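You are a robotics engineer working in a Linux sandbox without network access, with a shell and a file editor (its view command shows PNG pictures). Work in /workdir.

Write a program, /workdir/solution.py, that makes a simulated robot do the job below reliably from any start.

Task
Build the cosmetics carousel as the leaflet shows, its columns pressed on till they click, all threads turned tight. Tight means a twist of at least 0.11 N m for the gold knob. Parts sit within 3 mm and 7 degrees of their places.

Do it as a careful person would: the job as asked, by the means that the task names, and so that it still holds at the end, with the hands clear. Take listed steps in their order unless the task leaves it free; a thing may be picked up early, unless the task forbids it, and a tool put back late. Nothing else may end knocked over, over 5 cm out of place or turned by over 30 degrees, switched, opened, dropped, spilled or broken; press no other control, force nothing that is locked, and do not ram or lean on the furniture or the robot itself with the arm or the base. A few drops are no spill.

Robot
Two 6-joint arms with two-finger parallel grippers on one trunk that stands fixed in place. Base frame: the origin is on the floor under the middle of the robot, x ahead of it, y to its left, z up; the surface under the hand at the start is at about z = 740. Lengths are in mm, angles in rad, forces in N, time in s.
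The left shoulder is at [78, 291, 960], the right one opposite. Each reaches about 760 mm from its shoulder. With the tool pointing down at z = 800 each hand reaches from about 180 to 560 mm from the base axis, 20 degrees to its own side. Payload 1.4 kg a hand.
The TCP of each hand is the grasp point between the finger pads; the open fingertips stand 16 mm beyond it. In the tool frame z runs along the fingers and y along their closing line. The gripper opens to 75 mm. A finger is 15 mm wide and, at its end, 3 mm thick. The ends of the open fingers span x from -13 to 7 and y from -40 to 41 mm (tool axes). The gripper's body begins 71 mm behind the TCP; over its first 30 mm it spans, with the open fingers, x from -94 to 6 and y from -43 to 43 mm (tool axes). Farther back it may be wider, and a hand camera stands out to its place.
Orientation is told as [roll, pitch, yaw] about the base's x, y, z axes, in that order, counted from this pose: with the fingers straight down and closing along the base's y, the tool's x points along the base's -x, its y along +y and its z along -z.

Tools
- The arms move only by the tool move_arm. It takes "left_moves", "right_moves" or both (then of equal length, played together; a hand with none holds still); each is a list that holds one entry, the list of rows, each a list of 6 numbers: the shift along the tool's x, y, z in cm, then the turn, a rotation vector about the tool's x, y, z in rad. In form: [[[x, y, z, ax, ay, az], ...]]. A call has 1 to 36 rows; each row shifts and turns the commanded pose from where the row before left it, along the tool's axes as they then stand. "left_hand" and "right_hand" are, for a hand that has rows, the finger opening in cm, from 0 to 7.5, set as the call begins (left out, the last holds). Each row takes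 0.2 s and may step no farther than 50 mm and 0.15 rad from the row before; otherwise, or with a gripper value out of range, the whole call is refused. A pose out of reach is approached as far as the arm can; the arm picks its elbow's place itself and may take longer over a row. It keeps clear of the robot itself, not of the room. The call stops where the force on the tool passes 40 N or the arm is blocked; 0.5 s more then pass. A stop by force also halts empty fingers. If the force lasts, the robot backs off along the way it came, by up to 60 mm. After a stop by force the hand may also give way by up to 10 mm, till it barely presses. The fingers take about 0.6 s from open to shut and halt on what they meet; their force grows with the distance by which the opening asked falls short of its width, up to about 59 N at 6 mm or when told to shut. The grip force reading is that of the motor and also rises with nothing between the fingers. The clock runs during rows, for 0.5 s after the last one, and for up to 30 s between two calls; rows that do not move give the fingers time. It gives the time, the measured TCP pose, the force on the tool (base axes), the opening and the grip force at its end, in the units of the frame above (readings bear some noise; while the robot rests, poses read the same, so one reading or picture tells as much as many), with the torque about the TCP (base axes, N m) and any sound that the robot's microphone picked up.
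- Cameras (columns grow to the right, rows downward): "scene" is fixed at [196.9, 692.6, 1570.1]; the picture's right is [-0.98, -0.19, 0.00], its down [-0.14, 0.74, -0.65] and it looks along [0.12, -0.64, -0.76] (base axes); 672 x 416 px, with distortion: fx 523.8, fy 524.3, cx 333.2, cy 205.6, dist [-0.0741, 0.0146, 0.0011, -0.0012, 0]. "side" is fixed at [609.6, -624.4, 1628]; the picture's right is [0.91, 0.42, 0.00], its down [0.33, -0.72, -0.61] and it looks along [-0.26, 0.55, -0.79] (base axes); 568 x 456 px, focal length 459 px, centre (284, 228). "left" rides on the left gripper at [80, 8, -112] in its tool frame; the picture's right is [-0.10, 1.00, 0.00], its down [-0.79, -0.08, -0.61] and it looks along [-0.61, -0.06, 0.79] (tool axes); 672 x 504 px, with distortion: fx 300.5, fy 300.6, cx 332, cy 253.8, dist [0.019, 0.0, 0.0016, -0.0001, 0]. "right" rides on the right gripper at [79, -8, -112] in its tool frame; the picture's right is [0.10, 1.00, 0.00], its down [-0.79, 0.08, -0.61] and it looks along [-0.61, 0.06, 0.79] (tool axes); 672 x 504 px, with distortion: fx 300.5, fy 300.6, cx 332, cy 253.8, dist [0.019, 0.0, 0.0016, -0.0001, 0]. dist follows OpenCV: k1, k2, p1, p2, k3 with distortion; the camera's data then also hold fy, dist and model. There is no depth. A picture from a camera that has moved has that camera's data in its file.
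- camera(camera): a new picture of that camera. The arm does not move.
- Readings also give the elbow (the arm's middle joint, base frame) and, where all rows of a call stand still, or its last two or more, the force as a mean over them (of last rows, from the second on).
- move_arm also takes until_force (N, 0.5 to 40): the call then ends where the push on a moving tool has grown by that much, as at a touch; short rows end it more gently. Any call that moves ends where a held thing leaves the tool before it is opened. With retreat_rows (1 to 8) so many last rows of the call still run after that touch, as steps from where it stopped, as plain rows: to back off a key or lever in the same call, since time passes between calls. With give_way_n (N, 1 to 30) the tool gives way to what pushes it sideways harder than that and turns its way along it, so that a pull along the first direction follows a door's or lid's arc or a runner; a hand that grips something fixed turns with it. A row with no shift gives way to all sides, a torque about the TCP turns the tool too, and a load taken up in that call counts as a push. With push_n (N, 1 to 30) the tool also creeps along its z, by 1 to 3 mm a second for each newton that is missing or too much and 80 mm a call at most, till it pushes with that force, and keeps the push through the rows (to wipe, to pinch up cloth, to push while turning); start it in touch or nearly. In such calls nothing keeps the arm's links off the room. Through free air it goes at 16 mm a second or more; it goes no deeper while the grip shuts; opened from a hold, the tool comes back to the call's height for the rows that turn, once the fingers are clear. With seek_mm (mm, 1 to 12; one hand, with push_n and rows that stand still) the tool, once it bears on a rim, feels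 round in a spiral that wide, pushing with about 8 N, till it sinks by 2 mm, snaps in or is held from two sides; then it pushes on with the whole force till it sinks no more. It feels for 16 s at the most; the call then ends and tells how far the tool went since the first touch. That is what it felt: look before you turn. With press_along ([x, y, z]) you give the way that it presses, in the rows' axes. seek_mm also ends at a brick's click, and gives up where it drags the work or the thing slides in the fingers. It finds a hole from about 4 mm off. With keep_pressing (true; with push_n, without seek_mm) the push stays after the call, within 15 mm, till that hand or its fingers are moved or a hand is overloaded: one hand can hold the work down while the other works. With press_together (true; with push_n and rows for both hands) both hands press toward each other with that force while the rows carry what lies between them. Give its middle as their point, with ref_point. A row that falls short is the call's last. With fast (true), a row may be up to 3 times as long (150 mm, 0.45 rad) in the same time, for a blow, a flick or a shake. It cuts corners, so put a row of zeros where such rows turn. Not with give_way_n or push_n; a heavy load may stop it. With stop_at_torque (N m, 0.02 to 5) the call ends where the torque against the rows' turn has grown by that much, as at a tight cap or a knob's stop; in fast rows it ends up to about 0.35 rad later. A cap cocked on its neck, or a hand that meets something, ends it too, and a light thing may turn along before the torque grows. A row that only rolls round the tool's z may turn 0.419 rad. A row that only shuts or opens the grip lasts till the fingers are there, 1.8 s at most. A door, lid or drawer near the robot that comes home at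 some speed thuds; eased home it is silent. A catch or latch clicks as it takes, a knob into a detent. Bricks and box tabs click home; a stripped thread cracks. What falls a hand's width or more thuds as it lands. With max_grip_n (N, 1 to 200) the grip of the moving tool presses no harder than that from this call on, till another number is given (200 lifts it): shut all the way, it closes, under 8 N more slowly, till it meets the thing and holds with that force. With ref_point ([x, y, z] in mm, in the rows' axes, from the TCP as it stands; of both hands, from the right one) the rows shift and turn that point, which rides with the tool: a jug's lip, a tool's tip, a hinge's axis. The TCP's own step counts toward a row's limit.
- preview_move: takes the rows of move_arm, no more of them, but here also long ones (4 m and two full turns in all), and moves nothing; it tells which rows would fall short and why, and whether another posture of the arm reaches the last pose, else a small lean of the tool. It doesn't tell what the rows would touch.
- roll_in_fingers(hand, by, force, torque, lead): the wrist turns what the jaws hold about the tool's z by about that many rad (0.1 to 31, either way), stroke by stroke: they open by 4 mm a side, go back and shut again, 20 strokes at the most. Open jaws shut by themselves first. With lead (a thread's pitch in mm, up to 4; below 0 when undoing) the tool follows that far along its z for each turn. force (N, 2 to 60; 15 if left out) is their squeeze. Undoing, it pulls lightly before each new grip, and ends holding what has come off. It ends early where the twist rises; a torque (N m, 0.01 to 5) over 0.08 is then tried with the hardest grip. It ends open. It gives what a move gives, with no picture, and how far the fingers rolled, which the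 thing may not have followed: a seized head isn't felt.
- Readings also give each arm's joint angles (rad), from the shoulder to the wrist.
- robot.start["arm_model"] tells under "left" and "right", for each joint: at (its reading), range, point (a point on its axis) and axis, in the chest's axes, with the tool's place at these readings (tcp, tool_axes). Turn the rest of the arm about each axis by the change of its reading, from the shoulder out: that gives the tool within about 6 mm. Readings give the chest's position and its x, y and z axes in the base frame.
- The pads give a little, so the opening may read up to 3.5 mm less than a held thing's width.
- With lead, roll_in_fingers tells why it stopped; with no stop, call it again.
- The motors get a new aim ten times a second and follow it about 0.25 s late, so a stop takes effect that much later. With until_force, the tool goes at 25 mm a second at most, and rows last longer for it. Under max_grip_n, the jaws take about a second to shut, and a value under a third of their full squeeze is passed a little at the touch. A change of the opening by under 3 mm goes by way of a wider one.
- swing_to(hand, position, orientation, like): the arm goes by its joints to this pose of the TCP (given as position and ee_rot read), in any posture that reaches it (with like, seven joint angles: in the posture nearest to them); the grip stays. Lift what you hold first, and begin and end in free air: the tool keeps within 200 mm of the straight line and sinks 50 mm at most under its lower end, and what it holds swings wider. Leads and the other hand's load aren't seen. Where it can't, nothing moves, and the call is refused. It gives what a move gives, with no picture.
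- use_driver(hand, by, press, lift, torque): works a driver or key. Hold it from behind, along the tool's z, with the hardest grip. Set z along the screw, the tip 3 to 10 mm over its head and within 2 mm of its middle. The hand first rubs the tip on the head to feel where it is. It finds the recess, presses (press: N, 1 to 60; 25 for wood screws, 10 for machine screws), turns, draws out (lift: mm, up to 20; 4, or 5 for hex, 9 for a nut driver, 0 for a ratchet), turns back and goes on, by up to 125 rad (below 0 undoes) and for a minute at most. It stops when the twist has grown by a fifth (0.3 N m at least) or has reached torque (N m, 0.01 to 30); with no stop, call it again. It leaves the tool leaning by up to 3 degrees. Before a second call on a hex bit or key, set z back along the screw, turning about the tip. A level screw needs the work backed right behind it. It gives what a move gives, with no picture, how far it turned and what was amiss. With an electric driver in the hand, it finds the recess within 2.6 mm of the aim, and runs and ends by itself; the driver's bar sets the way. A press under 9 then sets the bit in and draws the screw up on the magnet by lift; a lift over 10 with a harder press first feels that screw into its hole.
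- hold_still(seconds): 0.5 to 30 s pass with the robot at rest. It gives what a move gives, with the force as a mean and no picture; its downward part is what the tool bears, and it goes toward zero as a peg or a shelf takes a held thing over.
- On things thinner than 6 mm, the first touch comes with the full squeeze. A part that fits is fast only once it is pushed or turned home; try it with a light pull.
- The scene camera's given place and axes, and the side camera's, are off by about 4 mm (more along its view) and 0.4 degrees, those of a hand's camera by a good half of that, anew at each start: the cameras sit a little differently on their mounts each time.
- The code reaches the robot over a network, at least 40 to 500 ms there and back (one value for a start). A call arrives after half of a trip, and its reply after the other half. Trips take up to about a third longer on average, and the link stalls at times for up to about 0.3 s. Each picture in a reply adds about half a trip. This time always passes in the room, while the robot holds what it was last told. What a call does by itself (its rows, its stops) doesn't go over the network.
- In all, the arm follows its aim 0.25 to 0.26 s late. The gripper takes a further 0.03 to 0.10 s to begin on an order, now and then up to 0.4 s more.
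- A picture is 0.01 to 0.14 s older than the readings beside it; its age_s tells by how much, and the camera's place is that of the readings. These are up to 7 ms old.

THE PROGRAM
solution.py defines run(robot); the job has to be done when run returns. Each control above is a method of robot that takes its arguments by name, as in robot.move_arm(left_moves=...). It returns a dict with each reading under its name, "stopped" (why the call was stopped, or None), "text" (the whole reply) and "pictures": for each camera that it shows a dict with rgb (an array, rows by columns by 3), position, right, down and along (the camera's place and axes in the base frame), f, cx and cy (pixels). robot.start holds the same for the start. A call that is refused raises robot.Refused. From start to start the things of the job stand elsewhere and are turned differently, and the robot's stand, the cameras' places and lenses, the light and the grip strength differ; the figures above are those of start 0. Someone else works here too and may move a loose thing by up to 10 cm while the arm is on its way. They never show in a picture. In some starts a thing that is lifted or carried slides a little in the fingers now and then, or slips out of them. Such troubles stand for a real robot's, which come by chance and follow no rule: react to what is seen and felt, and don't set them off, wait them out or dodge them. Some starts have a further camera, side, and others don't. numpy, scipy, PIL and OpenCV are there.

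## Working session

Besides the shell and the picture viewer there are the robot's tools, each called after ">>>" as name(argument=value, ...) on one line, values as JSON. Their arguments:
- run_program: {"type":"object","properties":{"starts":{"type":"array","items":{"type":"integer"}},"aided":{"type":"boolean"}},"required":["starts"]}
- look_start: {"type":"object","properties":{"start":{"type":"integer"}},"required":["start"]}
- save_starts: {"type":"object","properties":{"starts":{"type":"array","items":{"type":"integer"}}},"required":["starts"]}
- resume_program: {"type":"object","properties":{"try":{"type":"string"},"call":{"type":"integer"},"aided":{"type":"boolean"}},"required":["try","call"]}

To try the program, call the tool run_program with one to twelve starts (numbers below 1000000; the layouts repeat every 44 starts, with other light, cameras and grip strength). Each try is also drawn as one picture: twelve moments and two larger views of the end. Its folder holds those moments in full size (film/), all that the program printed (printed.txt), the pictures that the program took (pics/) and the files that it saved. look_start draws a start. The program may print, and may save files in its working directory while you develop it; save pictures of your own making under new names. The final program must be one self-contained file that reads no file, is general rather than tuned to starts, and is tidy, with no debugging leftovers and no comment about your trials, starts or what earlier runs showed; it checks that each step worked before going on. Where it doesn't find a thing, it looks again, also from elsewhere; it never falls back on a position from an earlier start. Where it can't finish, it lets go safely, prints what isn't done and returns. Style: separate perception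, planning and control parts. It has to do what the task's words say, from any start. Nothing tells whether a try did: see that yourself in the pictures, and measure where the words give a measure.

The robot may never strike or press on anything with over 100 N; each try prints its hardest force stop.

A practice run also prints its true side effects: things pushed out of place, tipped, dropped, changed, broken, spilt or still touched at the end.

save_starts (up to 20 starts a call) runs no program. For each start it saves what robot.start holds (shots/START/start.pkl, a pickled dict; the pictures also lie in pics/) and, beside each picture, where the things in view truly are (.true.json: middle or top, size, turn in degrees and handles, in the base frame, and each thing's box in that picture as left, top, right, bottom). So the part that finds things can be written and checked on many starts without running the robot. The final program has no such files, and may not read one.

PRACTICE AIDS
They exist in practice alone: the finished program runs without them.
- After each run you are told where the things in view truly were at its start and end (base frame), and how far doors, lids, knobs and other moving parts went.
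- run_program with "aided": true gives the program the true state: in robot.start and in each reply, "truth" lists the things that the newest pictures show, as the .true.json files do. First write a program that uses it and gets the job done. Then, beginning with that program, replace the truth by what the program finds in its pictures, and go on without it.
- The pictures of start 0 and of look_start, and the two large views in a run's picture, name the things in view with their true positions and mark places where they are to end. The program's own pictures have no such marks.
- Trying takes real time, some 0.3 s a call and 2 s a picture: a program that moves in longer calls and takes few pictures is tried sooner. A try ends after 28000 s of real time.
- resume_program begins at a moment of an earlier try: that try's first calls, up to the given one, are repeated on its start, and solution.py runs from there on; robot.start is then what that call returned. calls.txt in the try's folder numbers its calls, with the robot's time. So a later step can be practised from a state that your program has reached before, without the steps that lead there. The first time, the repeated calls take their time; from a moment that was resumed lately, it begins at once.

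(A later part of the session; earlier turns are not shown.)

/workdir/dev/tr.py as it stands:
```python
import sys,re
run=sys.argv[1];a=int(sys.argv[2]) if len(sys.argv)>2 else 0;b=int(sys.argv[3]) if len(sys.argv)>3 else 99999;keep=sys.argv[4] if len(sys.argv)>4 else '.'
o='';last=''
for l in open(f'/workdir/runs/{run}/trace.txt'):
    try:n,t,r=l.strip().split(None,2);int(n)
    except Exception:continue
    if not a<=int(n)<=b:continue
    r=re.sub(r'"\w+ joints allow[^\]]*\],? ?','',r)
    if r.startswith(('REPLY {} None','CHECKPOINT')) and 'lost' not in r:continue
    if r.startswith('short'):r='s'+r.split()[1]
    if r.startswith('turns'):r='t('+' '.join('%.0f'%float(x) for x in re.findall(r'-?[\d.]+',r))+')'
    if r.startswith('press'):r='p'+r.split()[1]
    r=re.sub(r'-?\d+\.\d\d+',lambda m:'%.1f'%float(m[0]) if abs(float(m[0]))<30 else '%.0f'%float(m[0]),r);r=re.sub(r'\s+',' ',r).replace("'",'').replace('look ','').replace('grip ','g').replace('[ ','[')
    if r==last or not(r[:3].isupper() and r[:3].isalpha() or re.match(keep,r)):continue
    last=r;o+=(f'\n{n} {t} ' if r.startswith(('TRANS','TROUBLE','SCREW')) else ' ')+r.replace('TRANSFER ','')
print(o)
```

>>> run_program(starts=[13211,13222,13238,13239,13226,13229,13241,13215,13225,13227,13228,13234])

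```text
start 13211: the program ran to its end; ended at 1618 s after 742 calls; force stops 0; side effects: none; picture: runs/018_start13211/film.png
truly, at the start (base frame, mm): carousel foot middle [467.0, -139.0, 766.0], turned -89.0 degrees; glide ring middle [429.0, -259.0, 752.0], turned 102.0 degrees; large round tray middle [552.0, 177.0, 764.0], turned -150.0 degrees; medium round tray middle [582.0, -418.0, 764.0], turned 115.0 degrees; small round tray middle [309.0, 177.0, 764.0], turned 91.0 degrees; brush plate middle [339.0, -460.0, 763.0], turned 80.0 degrees; tall divider middle [334.0, 25.0, 781.0], turned 1.0 degrees; tall divider middle [334.0, -9.0, 781.0], turned 1.0 degrees; tall divider middle [335.0, -43.0, 781.0], turned 1.0 degrees; tall divider middle [336.0, -77.0, 781.0], turned 1.0 degrees; low divider middle [338.0, -185.0, 769.0], turned 1.0 degrees; low divider middle [338.0, -219.0, 769.0], turned 1.0 degrees; low divider middle [339.0, -253.0, 769.0], turned 1.0 degrees; low divider middle [339.0, -287.0, 769.0], turned 1.0 degrees; long bamboo column middle [606.0, -143.0, 787.0], turned -86.0 degrees; short bamboo column middle [423.0, 20.0, 772.0], turned 127.0 degrees
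truly, at the end (base frame, mm): carousel foot middle [467.0, -139.0, 766.0], turned -89.0 degrees; glide ring middle [468.0, -139.0, 768.0], turned 100.0 degrees; large round tray middle [468.0, -139.0, 788.0], turned 161.0 degrees; medium round tray middle [468.0, -139.0, 875.0], turned 68.0 degrees; small round tray middle [468.0, -139.0, 931.0], turned -19.0 degrees; brush plate middle [468.0, -139.0, 986.0], turned 161.0 degrees; tall divider middle [484.0, -93.0, 805.0], turned 71.0 degrees; tall divider middle [515.0, -156.0, 805.0], turned -19.0 degrees; tall divider middle [452.0, -185.0, 805.0], turned 71.0 degrees; tall divider middle [421.0, -123.0, 805.0], turned -19.0 degrees; low divider middle [432.0, -124.0, 879.0], turned -22.0 degrees; low divider middle [453.0, -175.0, 879.0], turned 68.0 degrees; low divider middle [504.0, -155.0, 879.0], turned -23.0 degrees; low divider middle [482.0, -104.0, 879.0], turned 68.0 degrees; long bamboo column middle [468.0, -139.0, 832.0], turned -112.0 degrees; short bamboo column middle [468.0, -139.0, 959.0], turned 68.0 degrees
The carousel is built.
real 7706 cpu 93 sim 1618

start 13222: the program ran to its end; ended at 1886 s after 1043 calls; force stops 0; side effects: none; picture: runs/018_start13222/film.png
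truly, at the start (base frame, mm): carousel foot middle [575.0, -153.0, 766.0], turned -90.0 degrees; glide ring middle [540.0, -308.0, 752.0], turned -90.0 degrees; large round tray middle [644.0, 92.0, 764.0], turned -90.0 degrees; medium round tray middle [665.0, -408.0, 764.0], turned -90.0 degrees; small round tray middle [453.0, 190.0, 764.0], turned 146.0 degrees; brush plate middle [448.0, -466.0, 763.0], turned -41.0 degrees; tall divider middle [445.0, 12.0, 781.0], turned 0.0 degrees; tall divider middle [445.0, -22.0, 781.0], turned 0.0 degrees; tall divider middle [445.0, -56.0, 781.0], turned 0.0 degrees; tall divider middle [445.0, -90.0, 781.0], turned 0.0 degrees; low divider middle [445.0, -198.0, 769.0], turned 0.0 degrees; low divider middle [445.0, -232.0, 769.0], turned 0.0 degrees; low divider middle [445.0, -266.0, 769.0], turned 0.0 degrees; low divider middle [445.0, -300.0, 769.0], turned 0.0 degrees; long bamboo column middle [487.0, 75.0, 787.0], turned 111.0 degrees; short bamboo column middle [695.0, -299.0, 772.0], turned 74.0 degrees
truly, at the end (base frame, mm): carousel foot middle [575.0, -154.0, 766.0], turned -90.0 degrees; glide ring middle [574.0, -154.0, 768.0], turned -62.0 degrees; large round tray middle [575.0, -154.0, 788.0], turned 148.0 degrees; medium round tray middle [575.0, -154.0, 875.0], turned -32.0 degrees; small round tray middle [575.0, -154.0, 931.0], turned 64.0 degrees; brush plate middle [575.0, -154.0, 986.0], turned -21.0 degrees; tall divider middle [601.0, -112.0, 805.0], turned 58.0 degrees; tall divider middle [548.0, -197.0, 805.0], turned 58.0 degrees; tall divider middle [617.0, -181.0, 805.0], turned -32.0 degrees; tall divider middle [532.0, -129.0, 805.0], turned -32.0 degrees; low divider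 middle [554.0, -188.0, 879.0], turned 58.0 degrees; low divider middle [596.0, -121.0, 879.0], turned 58.0 degrees; low divider middle [541.0, -133.0, 879.0], turned -32.0 degrees; low divider middle [608.0, -175.0, 879.0], turned -32.0 degrees; long bamboo column middle [575.0, -154.0, 832.0], turned 145.0 degrees; short bamboo column middle [575.0, -154.0, 903.0], turned 61.0 degrees
Trying again: the glide ring is not where it was.
Trying again: the right arm stopped: stopped in row 5 (right hand): the arm was blocked; the commanded pose is now the measured one.
Trying again: a column has come loose.
Trying again: a column has come loose.
Trying again: the right arm stopped: stopped in row 5 (right hand): the arm was blocked; the commanded pose is now the measured one.
Trying again: the fingers did not close on the tall divider.
Trying again: the tall divider is not where it was.
Trying again: the tall divider is not where it was.
Not done: the gold knob is not tight.
real 8880 cpu 121 sim 1886

start 13238: the program ran to its end; ended at 753 s after 439 calls; force stops 0; side effects: none; picture: runs/018_start13238/film.png
truly, at the start (base frame, mm): carousel foot middle [583.0, -15.0, 766.0], turned -170.0 degrees; glide ring middle [480.0, -185.0, 752.0], turned -90.0 degrees; large round tray middle [598.0, 254.0, 764.0], turned -139.0 degrees; medium round tray middle [626.0, -293.0, 764.0], turned -122.0 degrees; small round tray middle [398.0, 228.0, 764.0], turned -87.0 degrees; brush plate middle [421.0, -338.0, 763.0], turned -6.0 degrees; tall divider middle [385.0, 136.0, 781.0], turned 0.0 degrees; tall divider middle [385.0, 102.0, 781.0], turned 0.0 degrees; tall divider middle [385.0, 68.0, 781.0], turned 0.0 degrees; tall divider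 middle [385.0, 34.0, 781.0], turned 0.0 degrees; low divider middle [385.0, -74.0, 769.0], turned 0.0 degrees; low divider middle [385.0, -108.0, 769.0], turned 0.0 degrees; low divider middle [385.0, -142.0, 769.0], turned 0.0 degrees; low divider middle [385.0, -176.0, 769.0], turned 0.0 degrees; long bamboo column middle [565.0, 97.0, 787.0], turned -157.0 degrees; short bamboo column middle [721.0, -153.0, 754.0], turned -173.0 degrees
truly, at the end (base frame, mm): carousel foot middle [583.0, -15.0, 766.0], turned -170.0 degrees; large round tray middle [583.0, -15.0, 788.0], turned -96.0 degrees; medium round tray middle [626.0, -293.0, 764.0], turned -122.0 degrees; small round tray middle [398.0, 228.0, 764.0], turned -87.0 degrees; brush plate middle [421.0, -338.0, 763.0], turned -6.0 degrees; tall divider middle [588.0, 34.0, 805.0], turned 84.0 degrees; tall divider middle [578.0, -64.0, 805.0], turned 84.0 degrees; tall divider middle [634.0, -20.0, 805.0], turned -6.0 degrees; tall divider middle [534.0, -9.0, 805.0], turned -6.0 degrees; low divider middle [385.0, -74.0, 769.0], turned 0.0 degrees; low divider middle [385.0, -108.0, 769.0], turned 0.0 degrees; low divider middle [385.0, -142.0, 769.0], turned 0.0 degrees; low divider middle [385.0, -176.0, 769.0], turned 0.0 degrees; long bamboo column middle [583.0, -15.0, 832.0], turned -96.0 degrees; short bamboo column middle [721.0, -153.0, 754.0], turned 149.0 degrees; short bamboo column middle [344.0, -382.0, 759.0], turned -115.0 degrees
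Trying again: the short column is not where it was.
Traceback (most recent call last):
  File "solution.py", line 2537, in run
    try: _run(SPY)
         ~~~~^^^^^
  File "solution.py", line 2452, in run
    job.build()
    ~~~~~~~~~^^
  File "solution.py", line 2435, in build
    self.mount(joint)
    ~~~~~~~~~~^^^^^^^
  File "solution.py", line 2386, in mount
    thing = self.fetch(joint)
  File "solution.py", line 2360, in fetch
    turning = self.planner.turning(thing, joint.base.pose @ joint.seats, lift, carousel)
  File "solution.py", line 1461, in turning
    taking = None if thing.holder else self.pickings(thing, lift)[0]
                                       ~~~~~~~~~~~~~^^^^^^^^^^^^^
  File "solution.py", line 1395, in pickings
    highs = (0, 3.5) if thing.kind is KNOB else (0, 5) if lean_of(thing.pose) > 0.8 else (0,)
                                                          ~~~~~~~^^^^^^^^^^^^
  File "solution.py", line 113, in lean_of
    return np.arccos(np.clip(pose[..., 2, 2], -1, 1))
                             ~~~~^^^^^^^^^^^
TypeError: 'NoneType' object is not subscriptable
real 1643 cpu 96 sim 753

start 13239: the program ran to its end; ended at 1134 s after 624 calls; force stops 0; side effects: none; picture: runs/018_start13239/film.png
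truly, at the start (base frame, mm): carousel foot middle [517.0, -104.0, 766.0], turned -89.0 degrees; glide ring middle [580.0, -230.0, 752.0], turned -46.0 degrees; large round tray middle [602.0, 237.0, 764.0], turned 105.0 degrees; medium round tray middle [614.0, -356.0, 764.0], turned -89.0 degrees; small round tray middle [401.0, 232.0, 764.0], turned 1.0 degrees; brush plate middle [372.0, -409.0, 763.0], turned -42.0 degrees; tall divider middle [383.0, 59.0, 781.0], turned 1.0 degrees; tall divider middle [384.0, 25.0, 781.0], turned 1.0 degrees; tall divider middle [385.0, -9.0, 781.0], turned 1.0 degrees; tall divider middle [386.0, -43.0, 781.0], turned 1.0 degrees; low divider middle [389.0, -151.0, 769.0], turned 1.0 degrees; low divider middle [389.0, -185.0, 769.0], turned 1.0 degrees; low divider middle [390.0, -219.0, 769.0], turned 1.0 degrees; low divider middle [391.0, -253.0, 769.0], turned 1.0 degrees; long bamboo column middle [462.0, -266.0, 787.0], turned -103.0 degrees; short bamboo column middle [721.0, -154.0, 751.0], turned -148.0 degrees
truly, at the end (base frame, mm): carousel foot middle [517.0, -104.0, 766.0], turned -89.0 degrees; glide ring middle [517.0, -103.0, 768.0], turned -21.0 degrees; large round tray middle [518.0, -103.0, 788.0], turned 117.0 degrees; medium round tray middle [518.0, -103.0, 875.0], turned 31.0 degrees; small round tray middle [518.0, -103.0, 931.0], turned -56.0 degrees; brush plate middle [372.0, -409.0, 763.0], turned -42.0 degrees; tall divider middle [562.0, -81.0, 805.0], turned 27.0 degrees; tall divider middle [474.0, -126.0, 805.0], turned 27.0 degrees; tall divider middle [494.0, -57.0, 805.0], turned 117.0 degrees; tall divider middle [540.0, -147.0, 805.0], turned 117.0 degrees; low divider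 middle [538.0, -136.0, 879.0], turned 121.0 degrees; low divider middle [497.0, -69.0, 879.0], turned 121.0 degrees; low divider middle [484.0, -124.0, 879.0], turned 31.0 degrees; low divider middle [551.0, -83.0, 879.0], turned 31.0 degrees; long bamboo column middle [518.0, -103.0, 832.0], turned 28.0 degrees; short bamboo column middle [721.0, -154.0, 751.0], turned -148.0 degrees
Trying again: no hand can bring the short column to its place.
Trying again: no hand can bring the short column to its place.
Trying again: no hand can bring the short column to its place.
Trying again: no hand can bring the short column to its place.
Trying again: no hand can bring the short column to its place.
Trying again: no hand can bring the short column to its place.
Trying again: the short column is not where it was.
Not done: the short column is not in its place.
real 3596 cpu 125 sim 1134

start 13226: the program ran to its end; ended at 1564 s after 805 calls; force stops 0; side effects: none; picture: runs/018_start13226/film.png
truly, at the start (base frame, mm): carousel foot middle [515.0, 20.0, 766.0], turned -90.0 degrees; glide ring middle [641.0, -85.0, 752.0], turned -173.0 degrees; large round tray middle [600.0, 234.0, 764.0], turned 119.0 degrees; medium round tray middle [586.0, -274.0, 764.0], turned 87.0 degrees; small round tray middle [372.0, 279.0, 764.0], turned 175.0 degrees; brush plate middle [400.0, -308.0, 763.0], turned -103.0 degrees; tall divider middle [385.0, 186.0, 781.0], turned 0.0 degrees; tall divider middle [385.0, 152.0, 781.0], turned 0.0 degrees; tall divider middle [385.0, 118.0, 781.0], turned 0.0 degrees; tall divider middle [385.0, 84.0, 781.0], turned 0.0 degrees; low divider middle [385.0, -24.0, 769.0], turned 0.0 degrees; low divider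 middle [385.0, -58.0, 769.0], turned 0.0 degrees; low divider middle [385.0, -92.0, 769.0], turned 0.0 degrees; low divider middle [385.0, -126.0, 769.0], turned 0.0 degrees; long bamboo column middle [692.0, 20.0, 787.0], turned 74.0 degrees; short bamboo column middle [627.0, 5.0, 772.0], turned 178.0 degrees
truly, at the end (base frame, mm): carousel foot middle [515.0, 20.0, 766.0], turned -90.0 degrees; glide ring middle [516.0, 20.0, 768.0], turned -160.0 degrees; large round tray middle [516.0, 21.0, 788.0], turned 61.0 degrees; medium round tray middle [516.0, 21.0, 875.0], turned 148.0 degrees; small round tray middle [516.0, 21.0, 931.0], turned 152.0 degrees; brush plate middle [515.0, 21.0, 986.0], turned -29.0 degrees; tall divider middle [541.0, 64.0, 805.0], turned 61.0 degrees; tall divider middle [560.0, -4.0, 805.0], turned -29.0 degrees; tall divider middle [492.0, -22.0, 805.0], turned 61.0 degrees; tall divider middle [472.0, 45.0, 805.0], turned -29.0 degrees; low divider middle [482.0, 42.0, 879.0], turned -32.0 degrees; low divider middle [495.0, -12.0, 879.0], turned 58.0 degrees; low divider middle [549.0, -1.0, 879.0], turned -32.0 degrees; low divider middle [537.0, 54.0, 879.0], turned 58.0 degrees; long bamboo column middle [516.0, 21.0, 832.0], turned 58.0 degrees; short bamboo column middle [516.0, 21.0, 903.0], turned -120.0 degrees
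The carousel is built.
real 7427 cpu 92 sim 1564

start 13229: the program ran to its end; ended at 1589 s after 838 calls; force stops 0; side effects: none; picture: runs/018_start13229/film.png
truly, at the start (base frame, mm): carousel foot middle [522.0, -76.0, 766.0], turned -87.0 degrees; glide ring middle [590.0, -199.0, 752.0], turned 124.0 degrees; large round tray middle [584.0, 239.0, 764.0], turned 88.0 degrees; medium round tray middle [549.0, -389.0, 764.0], turned -9.0 degrees; small round tray middle [394.0, 284.0, 764.0], turned 169.0 degrees; brush plate middle [386.0, -341.0, 763.0], turned -4.0 degrees; tall divider middle [383.0, 82.0, 781.0], turned 3.0 degrees; tall divider middle [385.0, 48.0, 781.0], turned 3.0 degrees; tall divider middle [387.0, 14.0, 781.0], turned 3.0 degrees; tall divider middle [389.0, -19.0, 781.0], turned 3.0 degrees; low divider middle [395.0, -127.0, 769.0], turned 3.0 degrees; low divider middle [397.0, -161.0, 769.0], turned 3.0 degrees; low divider middle [398.0, -195.0, 769.0], turned 3.0 degrees; low divider middle [400.0, -229.0, 769.0], turned 3.0 degrees; long bamboo column middle [633.0, -86.0, 787.0], turned -147.0 degrees; short bamboo column middle [679.0, -19.0, 772.0], turned -77.0 degrees
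truly, at the end (base frame, mm): carousel foot middle [523.0, -77.0, 766.0], turned -87.0 degrees; glide ring middle [522.0, -76.0, 768.0], turned 151.0 degrees; large round tray middle [523.0, -77.0, 788.0], turned 89.0 degrees; medium round tray middle [523.0, -77.0, 875.0], turned -3.0 degrees; small round tray middle [523.0, -77.0, 931.0], turned 89.0 degrees; brush plate middle [523.0, -77.0, 986.0], turned 5.0 degrees; tall divider middle [524.0, -28.0, 805.0], turned 89.0 degrees; tall divider middle [522.0, -126.0, 805.0], turned 89.0 degrees; tall divider middle [574.0, -78.0, 805.0], turned -1.0 degrees; tall divider middle [474.0, -76.0, 805.0], turned -1.0 degrees; low divider middle [484.0, -75.0, 879.0], turned -3.0 degrees; low divider middle [563.0, -79.0, 879.0], turned -3.0 degrees; low divider middle [521.0, -118.0, 879.0], turned 87.0 degrees; low divider middle [525.0, -36.0, 879.0], turned 87.0 degrees; long bamboo column middle [523.0, -77.0, 832.0], turned 178.0 degrees; short bamboo column middle [523.0, -77.0, 903.0], turned -4.0 degrees
Trying again: the fingers did not close on the short column.
Trying again: the fingers did not close on the short column.
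Trying again: the fingers did not close on the short column.
Trying again: the fingers did not close on the short column.
Trying again: the fingers did not close on the short column.
Trying again: the fingers did not close on the short column.
Not done: not seen in place: long column.
real 7413 cpu 98 sim 1589

start 13241: the program ran to its end; ended at 1540 s after 806 calls; force stops 0; side effects: none; picture: runs/018_start13241/film.png
truly, at the start (base frame, mm): carousel foot middle [515.0, -30.0, 766.0], turned -90.0 degrees; glide ring middle [371.0, -243.0, 752.0], turned -133.0 degrees; large round tray middle [581.0, 251.0, 764.0], turned 95.0 degrees; medium round tray middle [642.0, -358.0, 764.0], turned 93.0 degrees; small round tray middle [367.0, 333.0, 764.0], turned 154.0 degrees; brush plate middle [445.0, -360.0, 763.0], turned 9.0 degrees; tall divider middle [385.0, 136.0, 781.0], turned 0.0 degrees; tall divider middle [385.0, 102.0, 781.0], turned 0.0 degrees; tall divider middle [385.0, 68.0, 781.0], turned 0.0 degrees; tall divider middle [385.0, 34.0, 781.0], turned 0.0 degrees; low divider middle [385.0, -74.0, 769.0], turned 0.0 degrees; low divider middle [385.0, -108.0, 769.0], turned 0.0 degrees; low divider middle [385.0, -142.0, 769.0], turned 0.0 degrees; low divider middle [385.0, -176.0, 769.0], turned 0.0 degrees; long bamboo column middle [466.0, 100.0, 787.0], turned -75.0 degrees; short bamboo column middle [715.0, 80.0, 764.0], turned -143.0 degrees
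truly, at the end (base frame, mm): carousel foot middle [515.0, -31.0, 766.0], turned -90.0 degrees; glide ring middle [515.0, -31.0, 768.0], turned -124.0 degrees; large round tray middle [515.0, -31.0, 788.0], turned 12.0 degrees; medium round tray middle [515.0, -31.0, 875.0], turned 102.0 degrees; small round tray middle [515.0, -31.0, 931.0], turned 17.0 degrees; brush plate middle [515.0, -31.0, 986.0], turned 20.0 degrees; tall divider middle [525.0, -79.0, 805.0], turned -78.0 degrees; tall divider middle [505.0, 18.0, 805.0], turned -78.0 degrees; tall divider middle [565.0, -21.0, 805.0], turned 12.0 degrees; tall divider middle [467.0, -41.0, 805.0], turned 12.0 degrees; low divider middle [477.0, -39.0, 879.0], turned 12.0 degrees; low divider middle [555.0, -23.0, 879.0], turned 12.0 degrees; low divider middle [507.0, 8.0, 879.0], turned -78.0 degrees; low divider middle [523.0, -70.0, 879.0], turned -78.0 degrees; long bamboo column middle [515.0, -31.0, 832.0], turned -80.0 degrees; short bamboo column middle [515.0, -31.0, 959.0], turned -161.0 degrees
Trying again: the short column is out of reach.
Trying again: no hand can bring the short column to its place.
Trying again: the gold knob is not where it was.
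The carousel is built.
real 7700 cpu 108 sim 1540

start 13215: the program ran to its end; ended at 1616 s after 723 calls; force stops 0; side effects: none; picture: runs/018_start13215/film.png
truly, at the start (base frame, mm): carousel foot middle [460.0, -33.0, 766.0], turned -90.0 degrees; glide ring middle [505.0, -194.0, 752.0], turned -100.0 degrees; large round tray middle [530.0, 212.0, 764.0], turned -90.0 degrees; medium round tray middle [510.0, -347.0, 764.0], turned 176.0 degrees; small round tray middle [352.0, 242.0, 764.0], turned -90.0 degrees; brush plate middle [312.0, -301.0, 763.0], turned 110.0 degrees; tall divider middle [330.0, 133.0, 781.0], turned 0.0 degrees; tall divider middle [330.0, 99.0, 781.0], turned 0.0 degrees; tall divider middle [330.0, 65.0, 781.0], turned 0.0 degrees; tall divider middle [330.0, 31.0, 781.0], turned 0.0 degrees; low divider middle [330.0, -77.0, 769.0], turned 0.0 degrees; low divider middle [330.0, -111.0, 769.0], turned 0.0 degrees; low divider middle [330.0, -145.0, 769.0], turned 0.0 degrees; low divider middle [330.0, -179.0, 769.0], turned 0.0 degrees; long bamboo column middle [636.0, -100.0, 787.0], turned 57.0 degrees; short bamboo column middle [402.0, -134.0, 772.0], turned 16.0 degrees
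truly, at the end (base frame, mm): carousel foot middle [461.0, -35.0, 766.0], turned -90.0 degrees; large round tray middle [461.0, -35.0, 788.0], turned -90.0 degrees; medium round tray middle [461.0, -35.0, 875.0], turned 178.0 degrees; small round tray middle [461.0, -35.0, 931.0], turned 177.0 degrees; brush plate middle [461.0, -35.0, 986.0], turned 90.0 degrees; tall divider middle [510.0, -35.0, 805.0], turned 0.0 degrees; tall divider middle [461.0, 17.0, 805.0], turned -89.0 degrees; tall divider middle [461.0, -85.0, 805.0], turned 91.0 degrees; tall divider middle [412.0, -35.0, 805.0], turned 1.0 degrees; low divider middle [422.0, -34.0, 879.0], turned -2.0 degrees; low divider middle [460.0, -75.0, 879.0], turned 88.0 degrees; low divider middle [501.0, -36.0, 879.0], turned -1.0 degrees; low divider middle [462.0, 4.0, 879.0], turned 88.0 degrees; long bamboo column middle [461.0, -35.0, 832.0], turned 1.0 degrees; short bamboo column middle [461.0, -35.0, 903.0], turned -3.0 degrees; short bamboo column middle [461.0, -35.0, 959.0], turned -1.0 degrees
Not done: not seen in place: short column.
real 7334 cpu 82 sim 1616

start 13225: the program ran to its end; ended at 627 s after 302 calls; force stops 0; side effects: none; picture: runs/018_start13225/film.png
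truly, at the start (base frame, mm): carousel foot middle [350.0, -38.0, 766.0], turned -90.0 degrees; glide ring middle [356.0, -177.0, 752.0], turned -100.0 degrees; large round tray middle [441.0, 222.0, 764.0], turned 67.0 degrees; medium round tray middle [479.0, -324.0, 764.0], turned 5.0 degrees; small round tray middle [230.0, 284.0, 764.0], turned -113.0 degrees; brush plate middle [261.0, -289.0, 763.0], turned 83.0 degrees; tall divider middle [220.0, 128.0, 781.0], turned 0.0 degrees; tall divider middle [220.0, 94.0, 781.0], turned 0.0 degrees; tall divider middle [220.0, 60.0, 781.0], turned 0.0 degrees; tall divider middle [220.0, 26.0, 781.0], turned 0.0 degrees; low divider middle [220.0, -82.0, 769.0], turned 0.0 degrees; low divider middle [220.0, -116.0, 769.0], turned 0.0 degrees; low divider middle [220.0, -150.0, 769.0], turned 0.0 degrees; low divider middle [220.0, -184.0, 769.0], turned 0.0 degrees; long bamboo column middle [560.0, -111.0, 779.0], turned 105.0 degrees; short bamboo column middle [514.0, -34.0, 772.0], turned 26.0 degrees
truly, at the end (base frame, mm): carousel foot middle [350.0, -38.0, 766.0], turned -90.0 degrees; glide ring middle [351.0, -38.0, 768.0], turned -80.0 degrees; large round tray middle [350.0, -38.0, 788.0], turned -2.0 degrees; medium round tray middle [350.0, -38.0, 875.0], turned 87.0 degrees; small round tray middle [230.0, 284.0, 764.0], turned -113.0 degrees; brush plate middle [261.0, -289.0, 763.0], turned 83.0 degrees; tall divider middle [400.0, -40.0, 805.0], turned -3.0 degrees; tall divider middle [352.0, 12.0, 805.0], turned -92.0 degrees; tall divider middle [300.0, -36.0, 805.0], turned -2.0 degrees; tall divider middle [348.0, -86.0, 805.0], turned 88.0 degrees; low divider middle [220.0,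 -82.0, 769.0], turned 0.0 degrees; low divider middle [220.0, -116.0, 769.0], turned 0.0 degrees; low divider middle [220.0, -150.0, 769.0], turned 0.0 degrees; low divider middle [220.0, -184.0, 769.0], turned 0.0 degrees; long bamboo column middle [350.0, -38.0, 832.0], turned 177.0 degrees; short bamboo column middle [514.0, -34.0, 772.0], turned 26.0 degrees
Trying again: the low divider is not where it was.
Trying again: the low divider is not where it was.
Trying again: the left arm stopped: out of reach.
Trying again: the low divider is not where it was.
Trying again: the low divider is not where it was.
Trying again: the left arm stopped: out of reach.
Trying again: the low divider is not where it was.
Not done: the low divider is not in its place.
real 1327 cpu 59 sim 626

start 13227: the program ran to its end; ended at 2115 s after 1100 calls; force stops 0; side effects: none; picture: runs/018_start13227/film.png
truly, at the start (base frame, mm): carousel foot middle [457.0, 16.0, 766.0], turned -90.0 degrees; glide ring middle [421.0, -139.0, 752.0], turned -90.0 degrees; large round tray middle [565.0, 302.0, 764.0], turned 95.0 degrees; medium round tray middle [580.0, -215.0, 764.0], turned -20.0 degrees; small round tray middle [383.0, 291.0, 764.0], turned -180.0 degrees; brush plate middle [347.0, -258.0, 763.0], turned -90.0 degrees; tall divider middle [328.0, 183.0, 781.0], turned 0.0 degrees; tall divider middle [328.0, 149.0, 781.0], turned 0.0 degrees; tall divider middle [328.0, 115.0, 781.0], turned 0.0 degrees; tall divider middle [327.0, 81.0, 781.0], turned 0.0 degrees; low divider middle [327.0, -27.0, 769.0], turned 0.0 degrees; low divider middle [326.0, -61.0, 769.0], turned 0.0 degrees; low divider middle [326.0, -95.0, 769.0], turned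 0.0 degrees; low divider middle [326.0, -129.0, 769.0], turned 0.0 degrees; long bamboo column middle [564.0, 81.0, 787.0], turned -136.0 degrees; short bamboo column middle [635.0, 135.0, 772.0], turned -107.0 degrees
truly, at the end (base frame, mm): carousel foot middle [458.0, 17.0, 766.0], turned -91.0 degrees; glide ring middle [458.0, 17.0, 768.0], turned -83.0 degrees; large round tray middle [458.0, 17.0, 788.0], turned 79.0 degrees; medium round tray middle [459.0, 24.0, 875.0], turned -14.0 degrees; small round tray middle [460.0, 29.0, 931.0], turned 159.0 degrees; brush plate middle [461.0, 35.0, 986.0], turned -26.0 degrees; tall divider middle [448.0, -34.0, 805.0], turned 79.0 degrees; tall divider middle [507.0, 7.0, 805.0], turned -11.0 degrees; tall divider middle [467.0, 66.0, 805.0], turned -101.0 degrees; tall divider middle [409.0, 26.0, 805.0], turned -11.0 degrees; low divider middle [420.0, 34.0, 879.0], turned -14.0 degrees; low divider middle [450.0, -13.0, 883.0], turned 76.0 degrees; low divider middle [497.0, 16.0, 880.0], turned -14.0 degrees; low divider middle [469.0, 63.0, 876.0], turned -104.0 degrees; long bamboo column middle [458.0, 20.0, 832.0], turned -101.0 degrees; short bamboo column middle [461.0, 32.0, 959.0], turned -114.0 degrees
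Trying again: the tall divider does not go in.
Trying again: the tall divider does not sit in its place.
Trying again: the left arm stopped: stopped in row 22 (left hand): the held thing left the tool; the commanded pose is now the measured one.
Trying again: the left arm stopped: stopped in row 23 (left hand): the held thing left the tool; the commanded pose is now the measured one.
Trying again: the tall divider is not where it was.
Trying again: the left arm stopped: stopped in row 21 (left hand): the held thing left the tool; the commanded pose is now the measured one.
Trying again: the left arm stopped: stopped in row 20 (left hand): the held thing left the tool; the commanded pose is now the measured one.
Trying again: the right arm stopped: stopped in row 23 (right hand): the held thing left the tool; the commanded pose is now the measured one.
Trying again: the left arm stopped: stopped in row 20 (left hand): the held thing left the tool; the commanded pose is now the measured one.
Not done: the gold knob is not tight.
real 9312 cpu 114 sim 2115

start 13228: the program ran to its end; ended at 1571 s after 737 calls; force stops 0; side effects: none; picture: runs/018_start13228/film.png
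truly, at the start (base frame, mm): carousel foot middle [419.0, 24.0, 766.0], turned -87.0 degrees; glide ring middle [377.0, -389.0, 752.0], turned 92.0 degrees; large round tray middle [490.0, 299.0, 764.0], turned -85.0 degrees; medium round tray middle [531.0, -232.0, 764.0], turned 129.0 degrees; small round tray middle [273.0, 338.0, 764.0], turned -74.0 degrees; brush plate middle [269.0, -272.0, 763.0], turned 66.0 degrees; tall divider middle [285.0, 136.0, 781.0], turned 0.0 degrees; tall divider middle [285.0, 102.0, 781.0], turned 0.0 degrees; tall divider middle [285.0, 68.0, 781.0], turned 0.0 degrees; tall divider middle [285.0, 34.0, 781.0], turned 0.0 degrees; low divider middle [285.0, -74.0, 769.0], turned 0.0 degrees; low divider middle [285.0, -108.0, 769.0], turned 0.0 degrees; low divider middle [285.0, -142.0, 769.0], turned 0.0 degrees; low divider middle [285.0, -176.0, 769.0], turned 0.0 degrees; long bamboo column middle [367.0, 139.0, 787.0], turned -154.0 degrees; short bamboo column middle [555.0, -35.0, 772.0], turned -33.0 degrees
truly, at the end (base frame, mm): carousel foot middle [419.0, 24.0, 766.0], turned -87.0 degrees; glide ring middle [419.0, 24.0, 768.0], turned 145.0 degrees; large round tray middle [419.0, 24.0, 788.0], turned -93.0 degrees; medium round tray middle [419.0, 24.0, 875.0], turned 81.0 degrees; small round tray middle [419.0, 24.0, 931.0], turned 169.0 degrees; brush plate middle [419.0, 24.0, 986.0], turned 164.0 degrees; tall divider middle [470.0, 22.0, 805.0], turned -3.0 degrees; tall divider middle [416.0, -27.0, 805.0], turned 87.0 degrees; tall divider middle [421.0, 73.0, 805.0], turned -93.0 degrees; tall divider middle [370.0, 27.0, 805.0], turned -3.0 degrees; low divider middle [379.0, 31.0, 879.0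], turned -9.0 degrees; low divider middle [425.0, 63.0, 879.0], turned -99.0 degrees; low divider middle [413.0, -14.0, 879.0], turned 81.0 degrees; low divider middle [458.0, 18.0, 879.0], turned -9.0 degrees; long bamboo column middle [419.0, 24.0, 832.0], turned -96.0 degrees; short bamboo column middle [419.0, 24.0, 903.0], turned -99.0 degrees
Not done: not seen in place: tall divider.
real 7745 cpu 75 sim 1570

start 13234: the program ran to its end; ended at 1697 s after 752 calls; force stops 0; side effects: none; picture: runs/018_start13234/film.png
truly, at the start (base frame, mm): carousel foot middle [365.0, 12.0, 766.0], turned -90.0 degrees; glide ring middle [329.0, -142.0, 752.0], turned -90.0 degrees; large round tray middle [432.0, 283.0, 764.0], turned -92.0 degrees; medium round tray middle [489.0, -322.0, 764.0], turned 178.0 degrees; small round tray middle [213.0, 279.0, 764.0], turned 107.0 degrees; brush plate middle [327.0, -271.0, 763.0], turned -164.0 degrees; tall divider middle [236.0, 179.0, 781.0], turned 0.0 degrees; tall divider middle [236.0, 145.0, 781.0], turned 0.0 degrees; tall divider middle [236.0, 111.0, 781.0], turned 0.0 degrees; tall divider middle [235.0, 77.0, 781.0], turned 0.0 degrees; low divider middle [234.0, -31.0, 769.0], turned 0.0 degrees; low divider middle [234.0, -65.0, 769.0], turned 0.0 degrees; low divider middle [234.0, -99.0, 769.0], turned 0.0 degrees; low divider middle [234.0, -133.0, 769.0], turned 0.0 degrees; long bamboo column middle [391.0, -91.0, 787.0], turned 112.0 degrees; short bamboo column middle [371.0, 114.0, 772.0], turned -36.0 degrees
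truly, at the end (base frame, mm): carousel foot middle [365.0, 11.0, 766.0], turned -91.0 degrees; glide ring middle [365.0, 11.0, 768.0], turned -82.0 degrees; large round tray middle [365.0, 11.0, 788.0], turned -93.0 degrees; medium round tray middle [365.0, 11.0, 875.0], turned -89.0 degrees; small round tray middle [365.0, 11.0, 931.0], turned -180.0 degrees; brush plate middle [365.0, 11.0, 986.0], turned 6.0 degrees; tall divider middle [362.0, -38.0, 805.0], turned -93.0 degrees; tall divider middle [415.0, 8.0, 805.0], turned -3.0 degrees; tall divider middle [368.0, 61.0, 805.0], turned -93.0 degrees; tall divider middle [316.0, 13.0, 805.0], turned -3.0 degrees; low divider middle [366.0, -28.0, 879.0], turned 91.0 degrees; low divider middle [326.0, 10.0, 879.0], turned 1.0 degrees; low divider middle [365.0, 50.0, 879.0], turned -89.0 degrees; low divider middle [405.0, 11.0, 879.0], turned 1.0 degrees; long bamboo column middle [365.0, 11.0, 832.0], turned 88.0 degrees; short bamboo column middle [365.0, 11.0, 903.0], turned -3.0 degrees
Trying again: the low divider is not where it was.
The carousel is built.
real 8254 cpu 93 sim 1696
```

```bash
cd /workdir; for r in 11 26 29 41 15 28 34; do echo == $r; n=$(grep KNOB runs/018_start132$r/trace.txt | tail -4 | head -1 | cut -d' ' -f1); python dev/tr.py 018_start132$r $n 9999 'g|p' | cut -c1-900; done
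```

```text
== 11
 KNOB 33.4 [0.6 -1.0 0.4] g(0, 14) 26.7 TOR 1 g(44,) 43.3 KNOB 35.4 [0.7 -0.9 0.0] g(0, 26) 26.4 TOR 2 TOR 5 TOR 2 TOR 4 TOR 0 TOR 5 TOR 0 TOR 3 g(44,) 44.8 KNOB 37.4 [0.7 -0.9 -0.4] g(0, 26) 26.5 TOR -3 TOR 4 REPLY {heard: pop, pop} None TOR -1 REPLY {heard: snap, snap} None TOR 9 REPLY {heard: pop} None TOR 12 REPLY {heard: snap, pop} None TOR 17 REPLY {heard: snap} None TOR 17 g(44,) 44.5 KNOB 38.7 [0.5 -0.5 -0.2] g(62.5,) 62.5 g(17.2,) 17.4 SPIN -41
== 26
 KNOB 34.2 [0.1 -0.3 0.6] g(0, 14) 26.4 TOR 8 g(44,) 43.4 KNOB 35.4 [-0.1 0.2 0.6] g(0, 26) 26.3 TOR 5 TOR 1 TOR 2 TOR 0 TOR 4 TOR -1 TOR 4 TOR 3 g(44,) 44.2 KNOB 37.2 [-0.1 0.1 -0.1] g(0, 26) 26.6 TOR 2 TOR 3 TOR 1 TOR 5 REPLY {heard: pop} None TOR 11 REPLY {heard: snap} None TOR 20 TOR 21 g(44,) 44.4 KNOB 38.7 [-0.0 0.0 -0.2] g(62.4,) 62.4 g(16.9,) 17.3
== 29
 KNOB 34.2 [-0.3 -1.3 0.6] g(0, 14) 26.7 TOR 1 g(44,) 43.5 KNOB 35.4 [-0.1 -0.9 0.6 ] g(0, 26) 26.4 TOR 5 TOR 3 TOR 6 TOR 4 TOR 3 TOR 1 TOR 2 TOR 1 TOR 2 g(44,) 44.7 KNOB 37.2 [-0.2 -0.9 0.2] g(0, 26) 26.4 TOR 1 TOR -1 REPLY {heard: pop, pop} None TOR 4 REPLY {heard: snap} None TOR 10 REPLY {heard: pop} None TOR 13 REPLY {heard: snap, snap, pop} None TOR 18 REPLY {heard: snap} None TOR 19 REPLY {heard: pop} None g(44,) 43.6 KNOB 38.7 [-0.2 -1. -0.1] g(0,) 26.1 REPLY {heard: snap} None p8 g(44,) 44.0 g(62.0,) 62.3 g(17.4,) 16.9
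836 1584s TROUBLE not seen in place: long column
== 41
 KNOB 34.0 [-0.2 0.0 -0.2] g(0, 26) 26.8 TOR -2 TOR 2 TOR 3 TOR 2 TOR 3 TOR 1 TOR 3 TOR 7 TOR 5 g(44,) 44.6 KNOB 35.8 [-0.1 -0.1 -0.3] g(0, 26) 26.2 TOR -3 TOR -1 TOR 4 TOR -1 TOR 2 TOR 3 TOR 5 TOR 3 g(44,) 44.3 KNOB 37.6 [0.1 -0.1 -0.9] g(0, 26) 26.3 TOR 2 REPLY {heard: pop} None TOR 4 TOR 8 REPLY {heard: pop} None TOR 16 REPLY {heard: snap, snap} None TOR 15 TOR 24 REPLY {heard: pop, pop} None TOR 23 g(44,) 43.4 KNOB 38.9 [0.0 0. -0.9 ] REPLY {heard: snap, snap} None g(0,) 26.3 p8 g(44,) 44.0 g(62.0,) 62.5 g(17.1,) 16.8
== 15
 KNOB 34.0 [-1.1 0.2 1.5] g(0, 14) 26.6 TOR 5 g(44,) 43.7 KNOB 35.5 [-0.6 -0.4 1.0] g(0, 26) 26.4 TOR 5 TOR 3 TOR 8 TOR 4 TOR 3 TOR 0 TOR 1 g(44,) 43.6 KNOB 37.5 [-0.5 0.1 0.6] g(0, 26) 26.5 TOR 5 TOR 7 TOR 15 REPLY {heard: pop} None TOR 16 TOR 22 REPLY {heard: snap} None TOR 29 REPLY {heard: pop} None g(44,) 43.7 KNOB 38.6 [0.1 -0.4 0.3] g(0,) 26.1 REPLY {heard: snap} None p8 g(44,) 43.9 g(61.9,) 62.2 SPIN 39 g(17.1,) 16.9 SPIN -46
721 1608s TROUBLE not seen in place: short column
== 28
 KNOB 33.0 [-0.7 -0.3 1.7] g(0, 14) 26.7 TOR -3 g(44,) 43.7 KNOB 35.2 [-0.7 -0.2 1.2] g(0, 26) 26.5 TOR 0 TOR 2 TOR 1 TOR 3 TOR 1 TOR 4 TOR -1 TOR 5 TOR 6 g(44,) 44.6 KNOB 37.4 [-0.7 -0.3 0.8] g(0, 26) 26.5 TOR 1 TOR 6 TOR 4 TOR 9 TOR 19 TOR 17 REPLY {heard: pop} None REPLY {heard: pop, snap} None g(44,) 44.6 SPIN 43 KNOB 38.5 [0.2 0.3 0.1] g(0,) 26.1 REPLY {heard: snap} None p8 g(44,) 44.1 g(62.1,) 62.0 g(16.8,) 16.9
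735 1562s TROUBLE not seen in place: tall divider
== 34
 KNOB 33.6 [-0.4 0.4 0.8] g(0, 14) 26.5 TOR 2 g(44,) 43.6 KNOB 35.4 [-0.4 0.3 0.4] g(0, 26) 26.7 TOR 3 TOR 2 TOR 4 TOR 6 TOR 2 TOR 5 TOR -1 TOR -3 TOR -1 TOR 4 g(44,) 44.4 KNOB 37.4 [-0.5 0.4 0.0] g(0, 26) 26.7 TOR 3 TOR 7 REPLY {heard: pop} None TOR 6 REPLY {heard: snap, pop} None TOR 13 REPLY {heard: snap} None TOR 16 REPLY {heard: pop} None TOR 17 REPLY {heard: pop} None TOR 29 REPLY {heard: pop} None REPLY {heard: snap, snap} None g(44,) 43.4 SPIN -30 KNOB 38.7 [-0.2 0.3 -0.0] g(0,) 26.0 REPLY {heard: snap} None p8 g(44,) 44.0 g(62.0,) 62.1 g(16.9,) 16.9
```

```bash
cd /workdir; for r in 22 27; do echo == $r; n=$(grep "CHECKPOINT gk" runs/018_start132$r/trace.txt | head -1 | cut -d' ' -f1); python dev/tr.py 018_start132$r $n 9999 'p' | sed 's/; the commanded pose is now the measured one//g; s/stopped in row//g' | cut -c1-1900; done
```

```text
== 22

648 1143s td8 [531. -137. 776.] l 4 tilt 67
654 1156s gk19 [578. -159. 998.] r 27 tilt 45 TOR -1 KNOB 1.6 [0.0 -0.1 7.6] TOR 2 KNOB 3.2 [0.0 -0.1 7.3 ] TOR 4 KNOB 4.8 [0.0 -0.2 7.0] TOR 1 KNOB 6.4 [-0.0 -0.3 6.6 ] TOR 3 KNOB 8.0 [0.1 -0.4 6.3] TOR 0 KNOB 9.6 [0.1 -0.4 5.9] TOR 1 KNOB 11.2 [0.1 -0.5 5.6] TOR 2 KNOB 12.8 [0.0 -0.6 5.2] TOR 2 KNOB 14.4 [0.1 -0.7 4.8] TOR -2 KNOB 16.0 [0.1 -0.8 4.4] TOR -1 KNOB 17.6 [0.1 -0.8 4.1] TOR 5 KNOB 19.2 [0.1 -0.8 3.8] TOR 3 KNOB 20.8 [0.1 -0.9 3.4] TOR 5 KNOB 22.4 [0.1 -1.0 3.1] TOR 4 KNOB 24.0 [0.1 -1.1 2.8] TOR 5 KNOB 25.6 [0.1 -1.0 2.4 ] TOR 4 KNOB 27.2 [0.1 -1.1 2.1] TOR 4 KNOB 28.8 [0.2 -1.2 1.8] TOR 6 KNOB 30.4 [0.1 -1.3 1.4] TOR -1 KNOB 32.0 [0.2 -1.5 1.1] TOR 3 KNOB 33.6 [0.2 -1.6 0.8] TOR 4 KNOB 35.2 [0.2 -1.7 0.5] TOR 4 TOR -1 TOR 3 TOR 4 TOR 3 TOR 2 TOR 1 KNOB 36.8 [0.2 -1.8 0.1] TOR 3 TOR 5 TOR 2 TOR 1 TOR 3 TOR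 4 TOR 3 REPLY {heard: pop} None TOR 10 KNOB 38.4 [0.2 -1.9 -0.1] REPLY {heard: snap} None TOR 5 TOR 10 REPLY {heard: pop} None TOR 16 REPLY {heard: snap} None TOR 18 TOR 28 REPLY {heard: pop, pop, pop} None KNOB 39.3 [0.2 -1.3 -0.2] REPLY {heard: snap, snap} None p8 p13 REPLY {}  5 (right hand): the arm was blocked
858 1599s TROUBLE the right arm stopped:  5 (right hand): the arm was blocked
868 1614s td8 [531. -137. 776.] l 4 tilt 63
873 1621s gk19 [576. -159. 990.] r 27 tilt 38 SPIN 8 SPIN -8 TOR 6 TOR -4 TOR 5 TOR 15 TOR 27 TOR 33 REPLY {heard: pop} None SPIN 37 KNOB 40.4 [-0.0 -0.1 0.2] REPLY {heard: snap} None p8 p13 p18 p24 p8 p13 p18 p24 p8 p13 p18 p24 SPIN 21
922 1694s TROUBLE a column has come loose
924 1700s td5 [532. -139. 776.] l 4 tilt 63
930 1708s gk19 [576. -160. 991.] r 27 tilt 38 SPIN 14 TOR 4 TOR 1 TOR 16 REPLY {heard: pop} None TOR 26 REPLY {heard: snap} None TOR 34 REPLY {heard: pop, pop} None SPIN 39 KNOB 41.5 [-0.2 0.0 0.2] REPLY {heard: snap, snap} None p8 p13 p18 p24 p8 p13 p18 p24 p8 p13 p18 p24 SPIN 39 SPIN -19
979 1781s TROUBLE a column has come loose
981 1787s td7 [530. -143. 776.] l 4 tilt 67
986 1794s gk19 [577. -160. 991.] r 27 tilt 45 TOR 0 TOR 2 TOR 10 TOR 23 TOR 31 REPLY {heard: pop, pop} None KNOB 42.6 [0.1 -0.1 0.3] REPLY {heard: snap, snap} None p8 p13 REPLY {}  5 (right hand): the arm was blocked
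1014 1838s TROUBLE the right arm stopped:  5 (right hand): the arm was blocked
1024 1853s td7 [531. -139. 777.] l 4 tilt 68 SPIN -9
1035 1868s TROUBLE the fingers did not close on the tall divider
1035 1868s td7 [535. -134. 778.] l 4 tilt 43
1038 1874s TROUBLE the tall divider is not where it was
1038 1874s td7 [535. -134. 778.] l 4 tilt 67
1041 1879s TROUBLE the tall divider is not where it was
1041 1879s TROUBLE the gold knob is not tight
== 27

786 1373s td8 [447. -30. 776.] r 4 tilt 43
794 1389s gk19 [452. 21. 997.] l 27 tilt 38 TOR 5 SPIN 42 KNOB 2.0 ! [-0.1 -0.1 7.4] TOR 9 KNOB 4.0 ! [-0.1 -0.1 7.4] TOR -2 KNOB 6.0 ! [-0.1 -0.1 7.4 ] TOR 2 KNOB 8.0 ! [-0.1 -0.1 7.4 ] TOR 2 KNOB 10.0 ! [-0.1 -0.1 7.4] TOR 5 KNOB 12.0 ! [-0.1 -0.1 7.4] TOR 2 KNOB 14.0 ! [-0.1 -0.1 7.4 ] TOR 5 KNOB 16.0 ! [-0.1 -0.1 7.4] TOR 2 KNOB 18.0 ! [-0.1 -0.1 7.4] TOR 2 KNOB 20.0 ! [-0.1 -0.1 7.4] TOR 6 KNOB 22.0 ! [-0.1 -0.1 7.4] TOR 3 KNOB 24.0 ! [-0.1 -0.1 7.4 ] TOR 1 KNOB 26.0 ! [-0.1 -0.1 7.4] TOR 3 KNOB 28.0 ! [-0.1 -0.1 7.4] TOR 2 KNOB 30.0 ! [-0.1 -0.1 7.4] TOR 3 KNOB 32.0 ! [-0.1 -0.1 7.4] TOR 1 KNOB 34.0 ! [-0.1 -0.1 7.4 ] TOR 1 KNOB 36.0 ! [-0.1 -0.1 7.4 ] TOR 15 KNOB 38.0 ! [-0.1 -0.1 7.4] REPLY {}  22 (left hand): the held thing left the tool
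938 1771s TROUBLE the left arm stopped:  22 (left hand): the held thing left the tool SPIN -40
944 1784s td5 [407. 37. 776.] r 4 tilt 63
955 1812s gk19 [454. 21. 998.] l 27 tilt 38 SPIN -10 REPLY {}  23 (left hand): the held thing left the tool
967 1839s TROUBLE the left arm stopped:  23 (left hand): the held thing left the tool SPIN -6
977 1858s td8 [439. -26. 775.] r 4 tilt 63
983 1870s TROUBLE the tall divider is not where it was
983 1870s td8 [443. -27. 774.] r 4 tilt 44
988 1880s gk19 [456. 19. 998.] l 27 tilt 38 SPIN -8 REPLY {heard: pop}  21 (left hand): the held thing left the tool
999 1905s TROUBLE the left arm stopped:  21 (left hand): the held thing left the tool
1009 1924s td5 [405. 28. 776.] r 4 tilt 59
1017 1940s gk19 [455. 22. 998.] l 27 tilt 38 REPLY {}  20 (left hand): the held thing left the tool
1032 1970s TROUBLE the left arm stopped:  20 (left hand): the held thing left the tool
1042 1990s td6 [463. 69. 775.] l 4 tilt 47
1049 2004s gk19 [446. 23. 999.] r 27 tilt 45 REPLY {heard: snap, pop}  23 (right hand): the held thing left the tool
1060 2030s TROUBLE the right arm stopped:  23 (right hand): the held thing left the tool
1070 2049s td8 [444. -30. 775.] r 4 tilt 67
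1076 2064s gk19 [454. 20. 999.] l 27 tilt 38 SPIN -7 REPLY {heard: pop, snap}  20 (left hand): the held thing left the tool
1088 2090s TROUBLE the left arm stopped:  20 (left hand): the held thing left the tool
1096 2101s TROUBLE the gold knob is not tight
```

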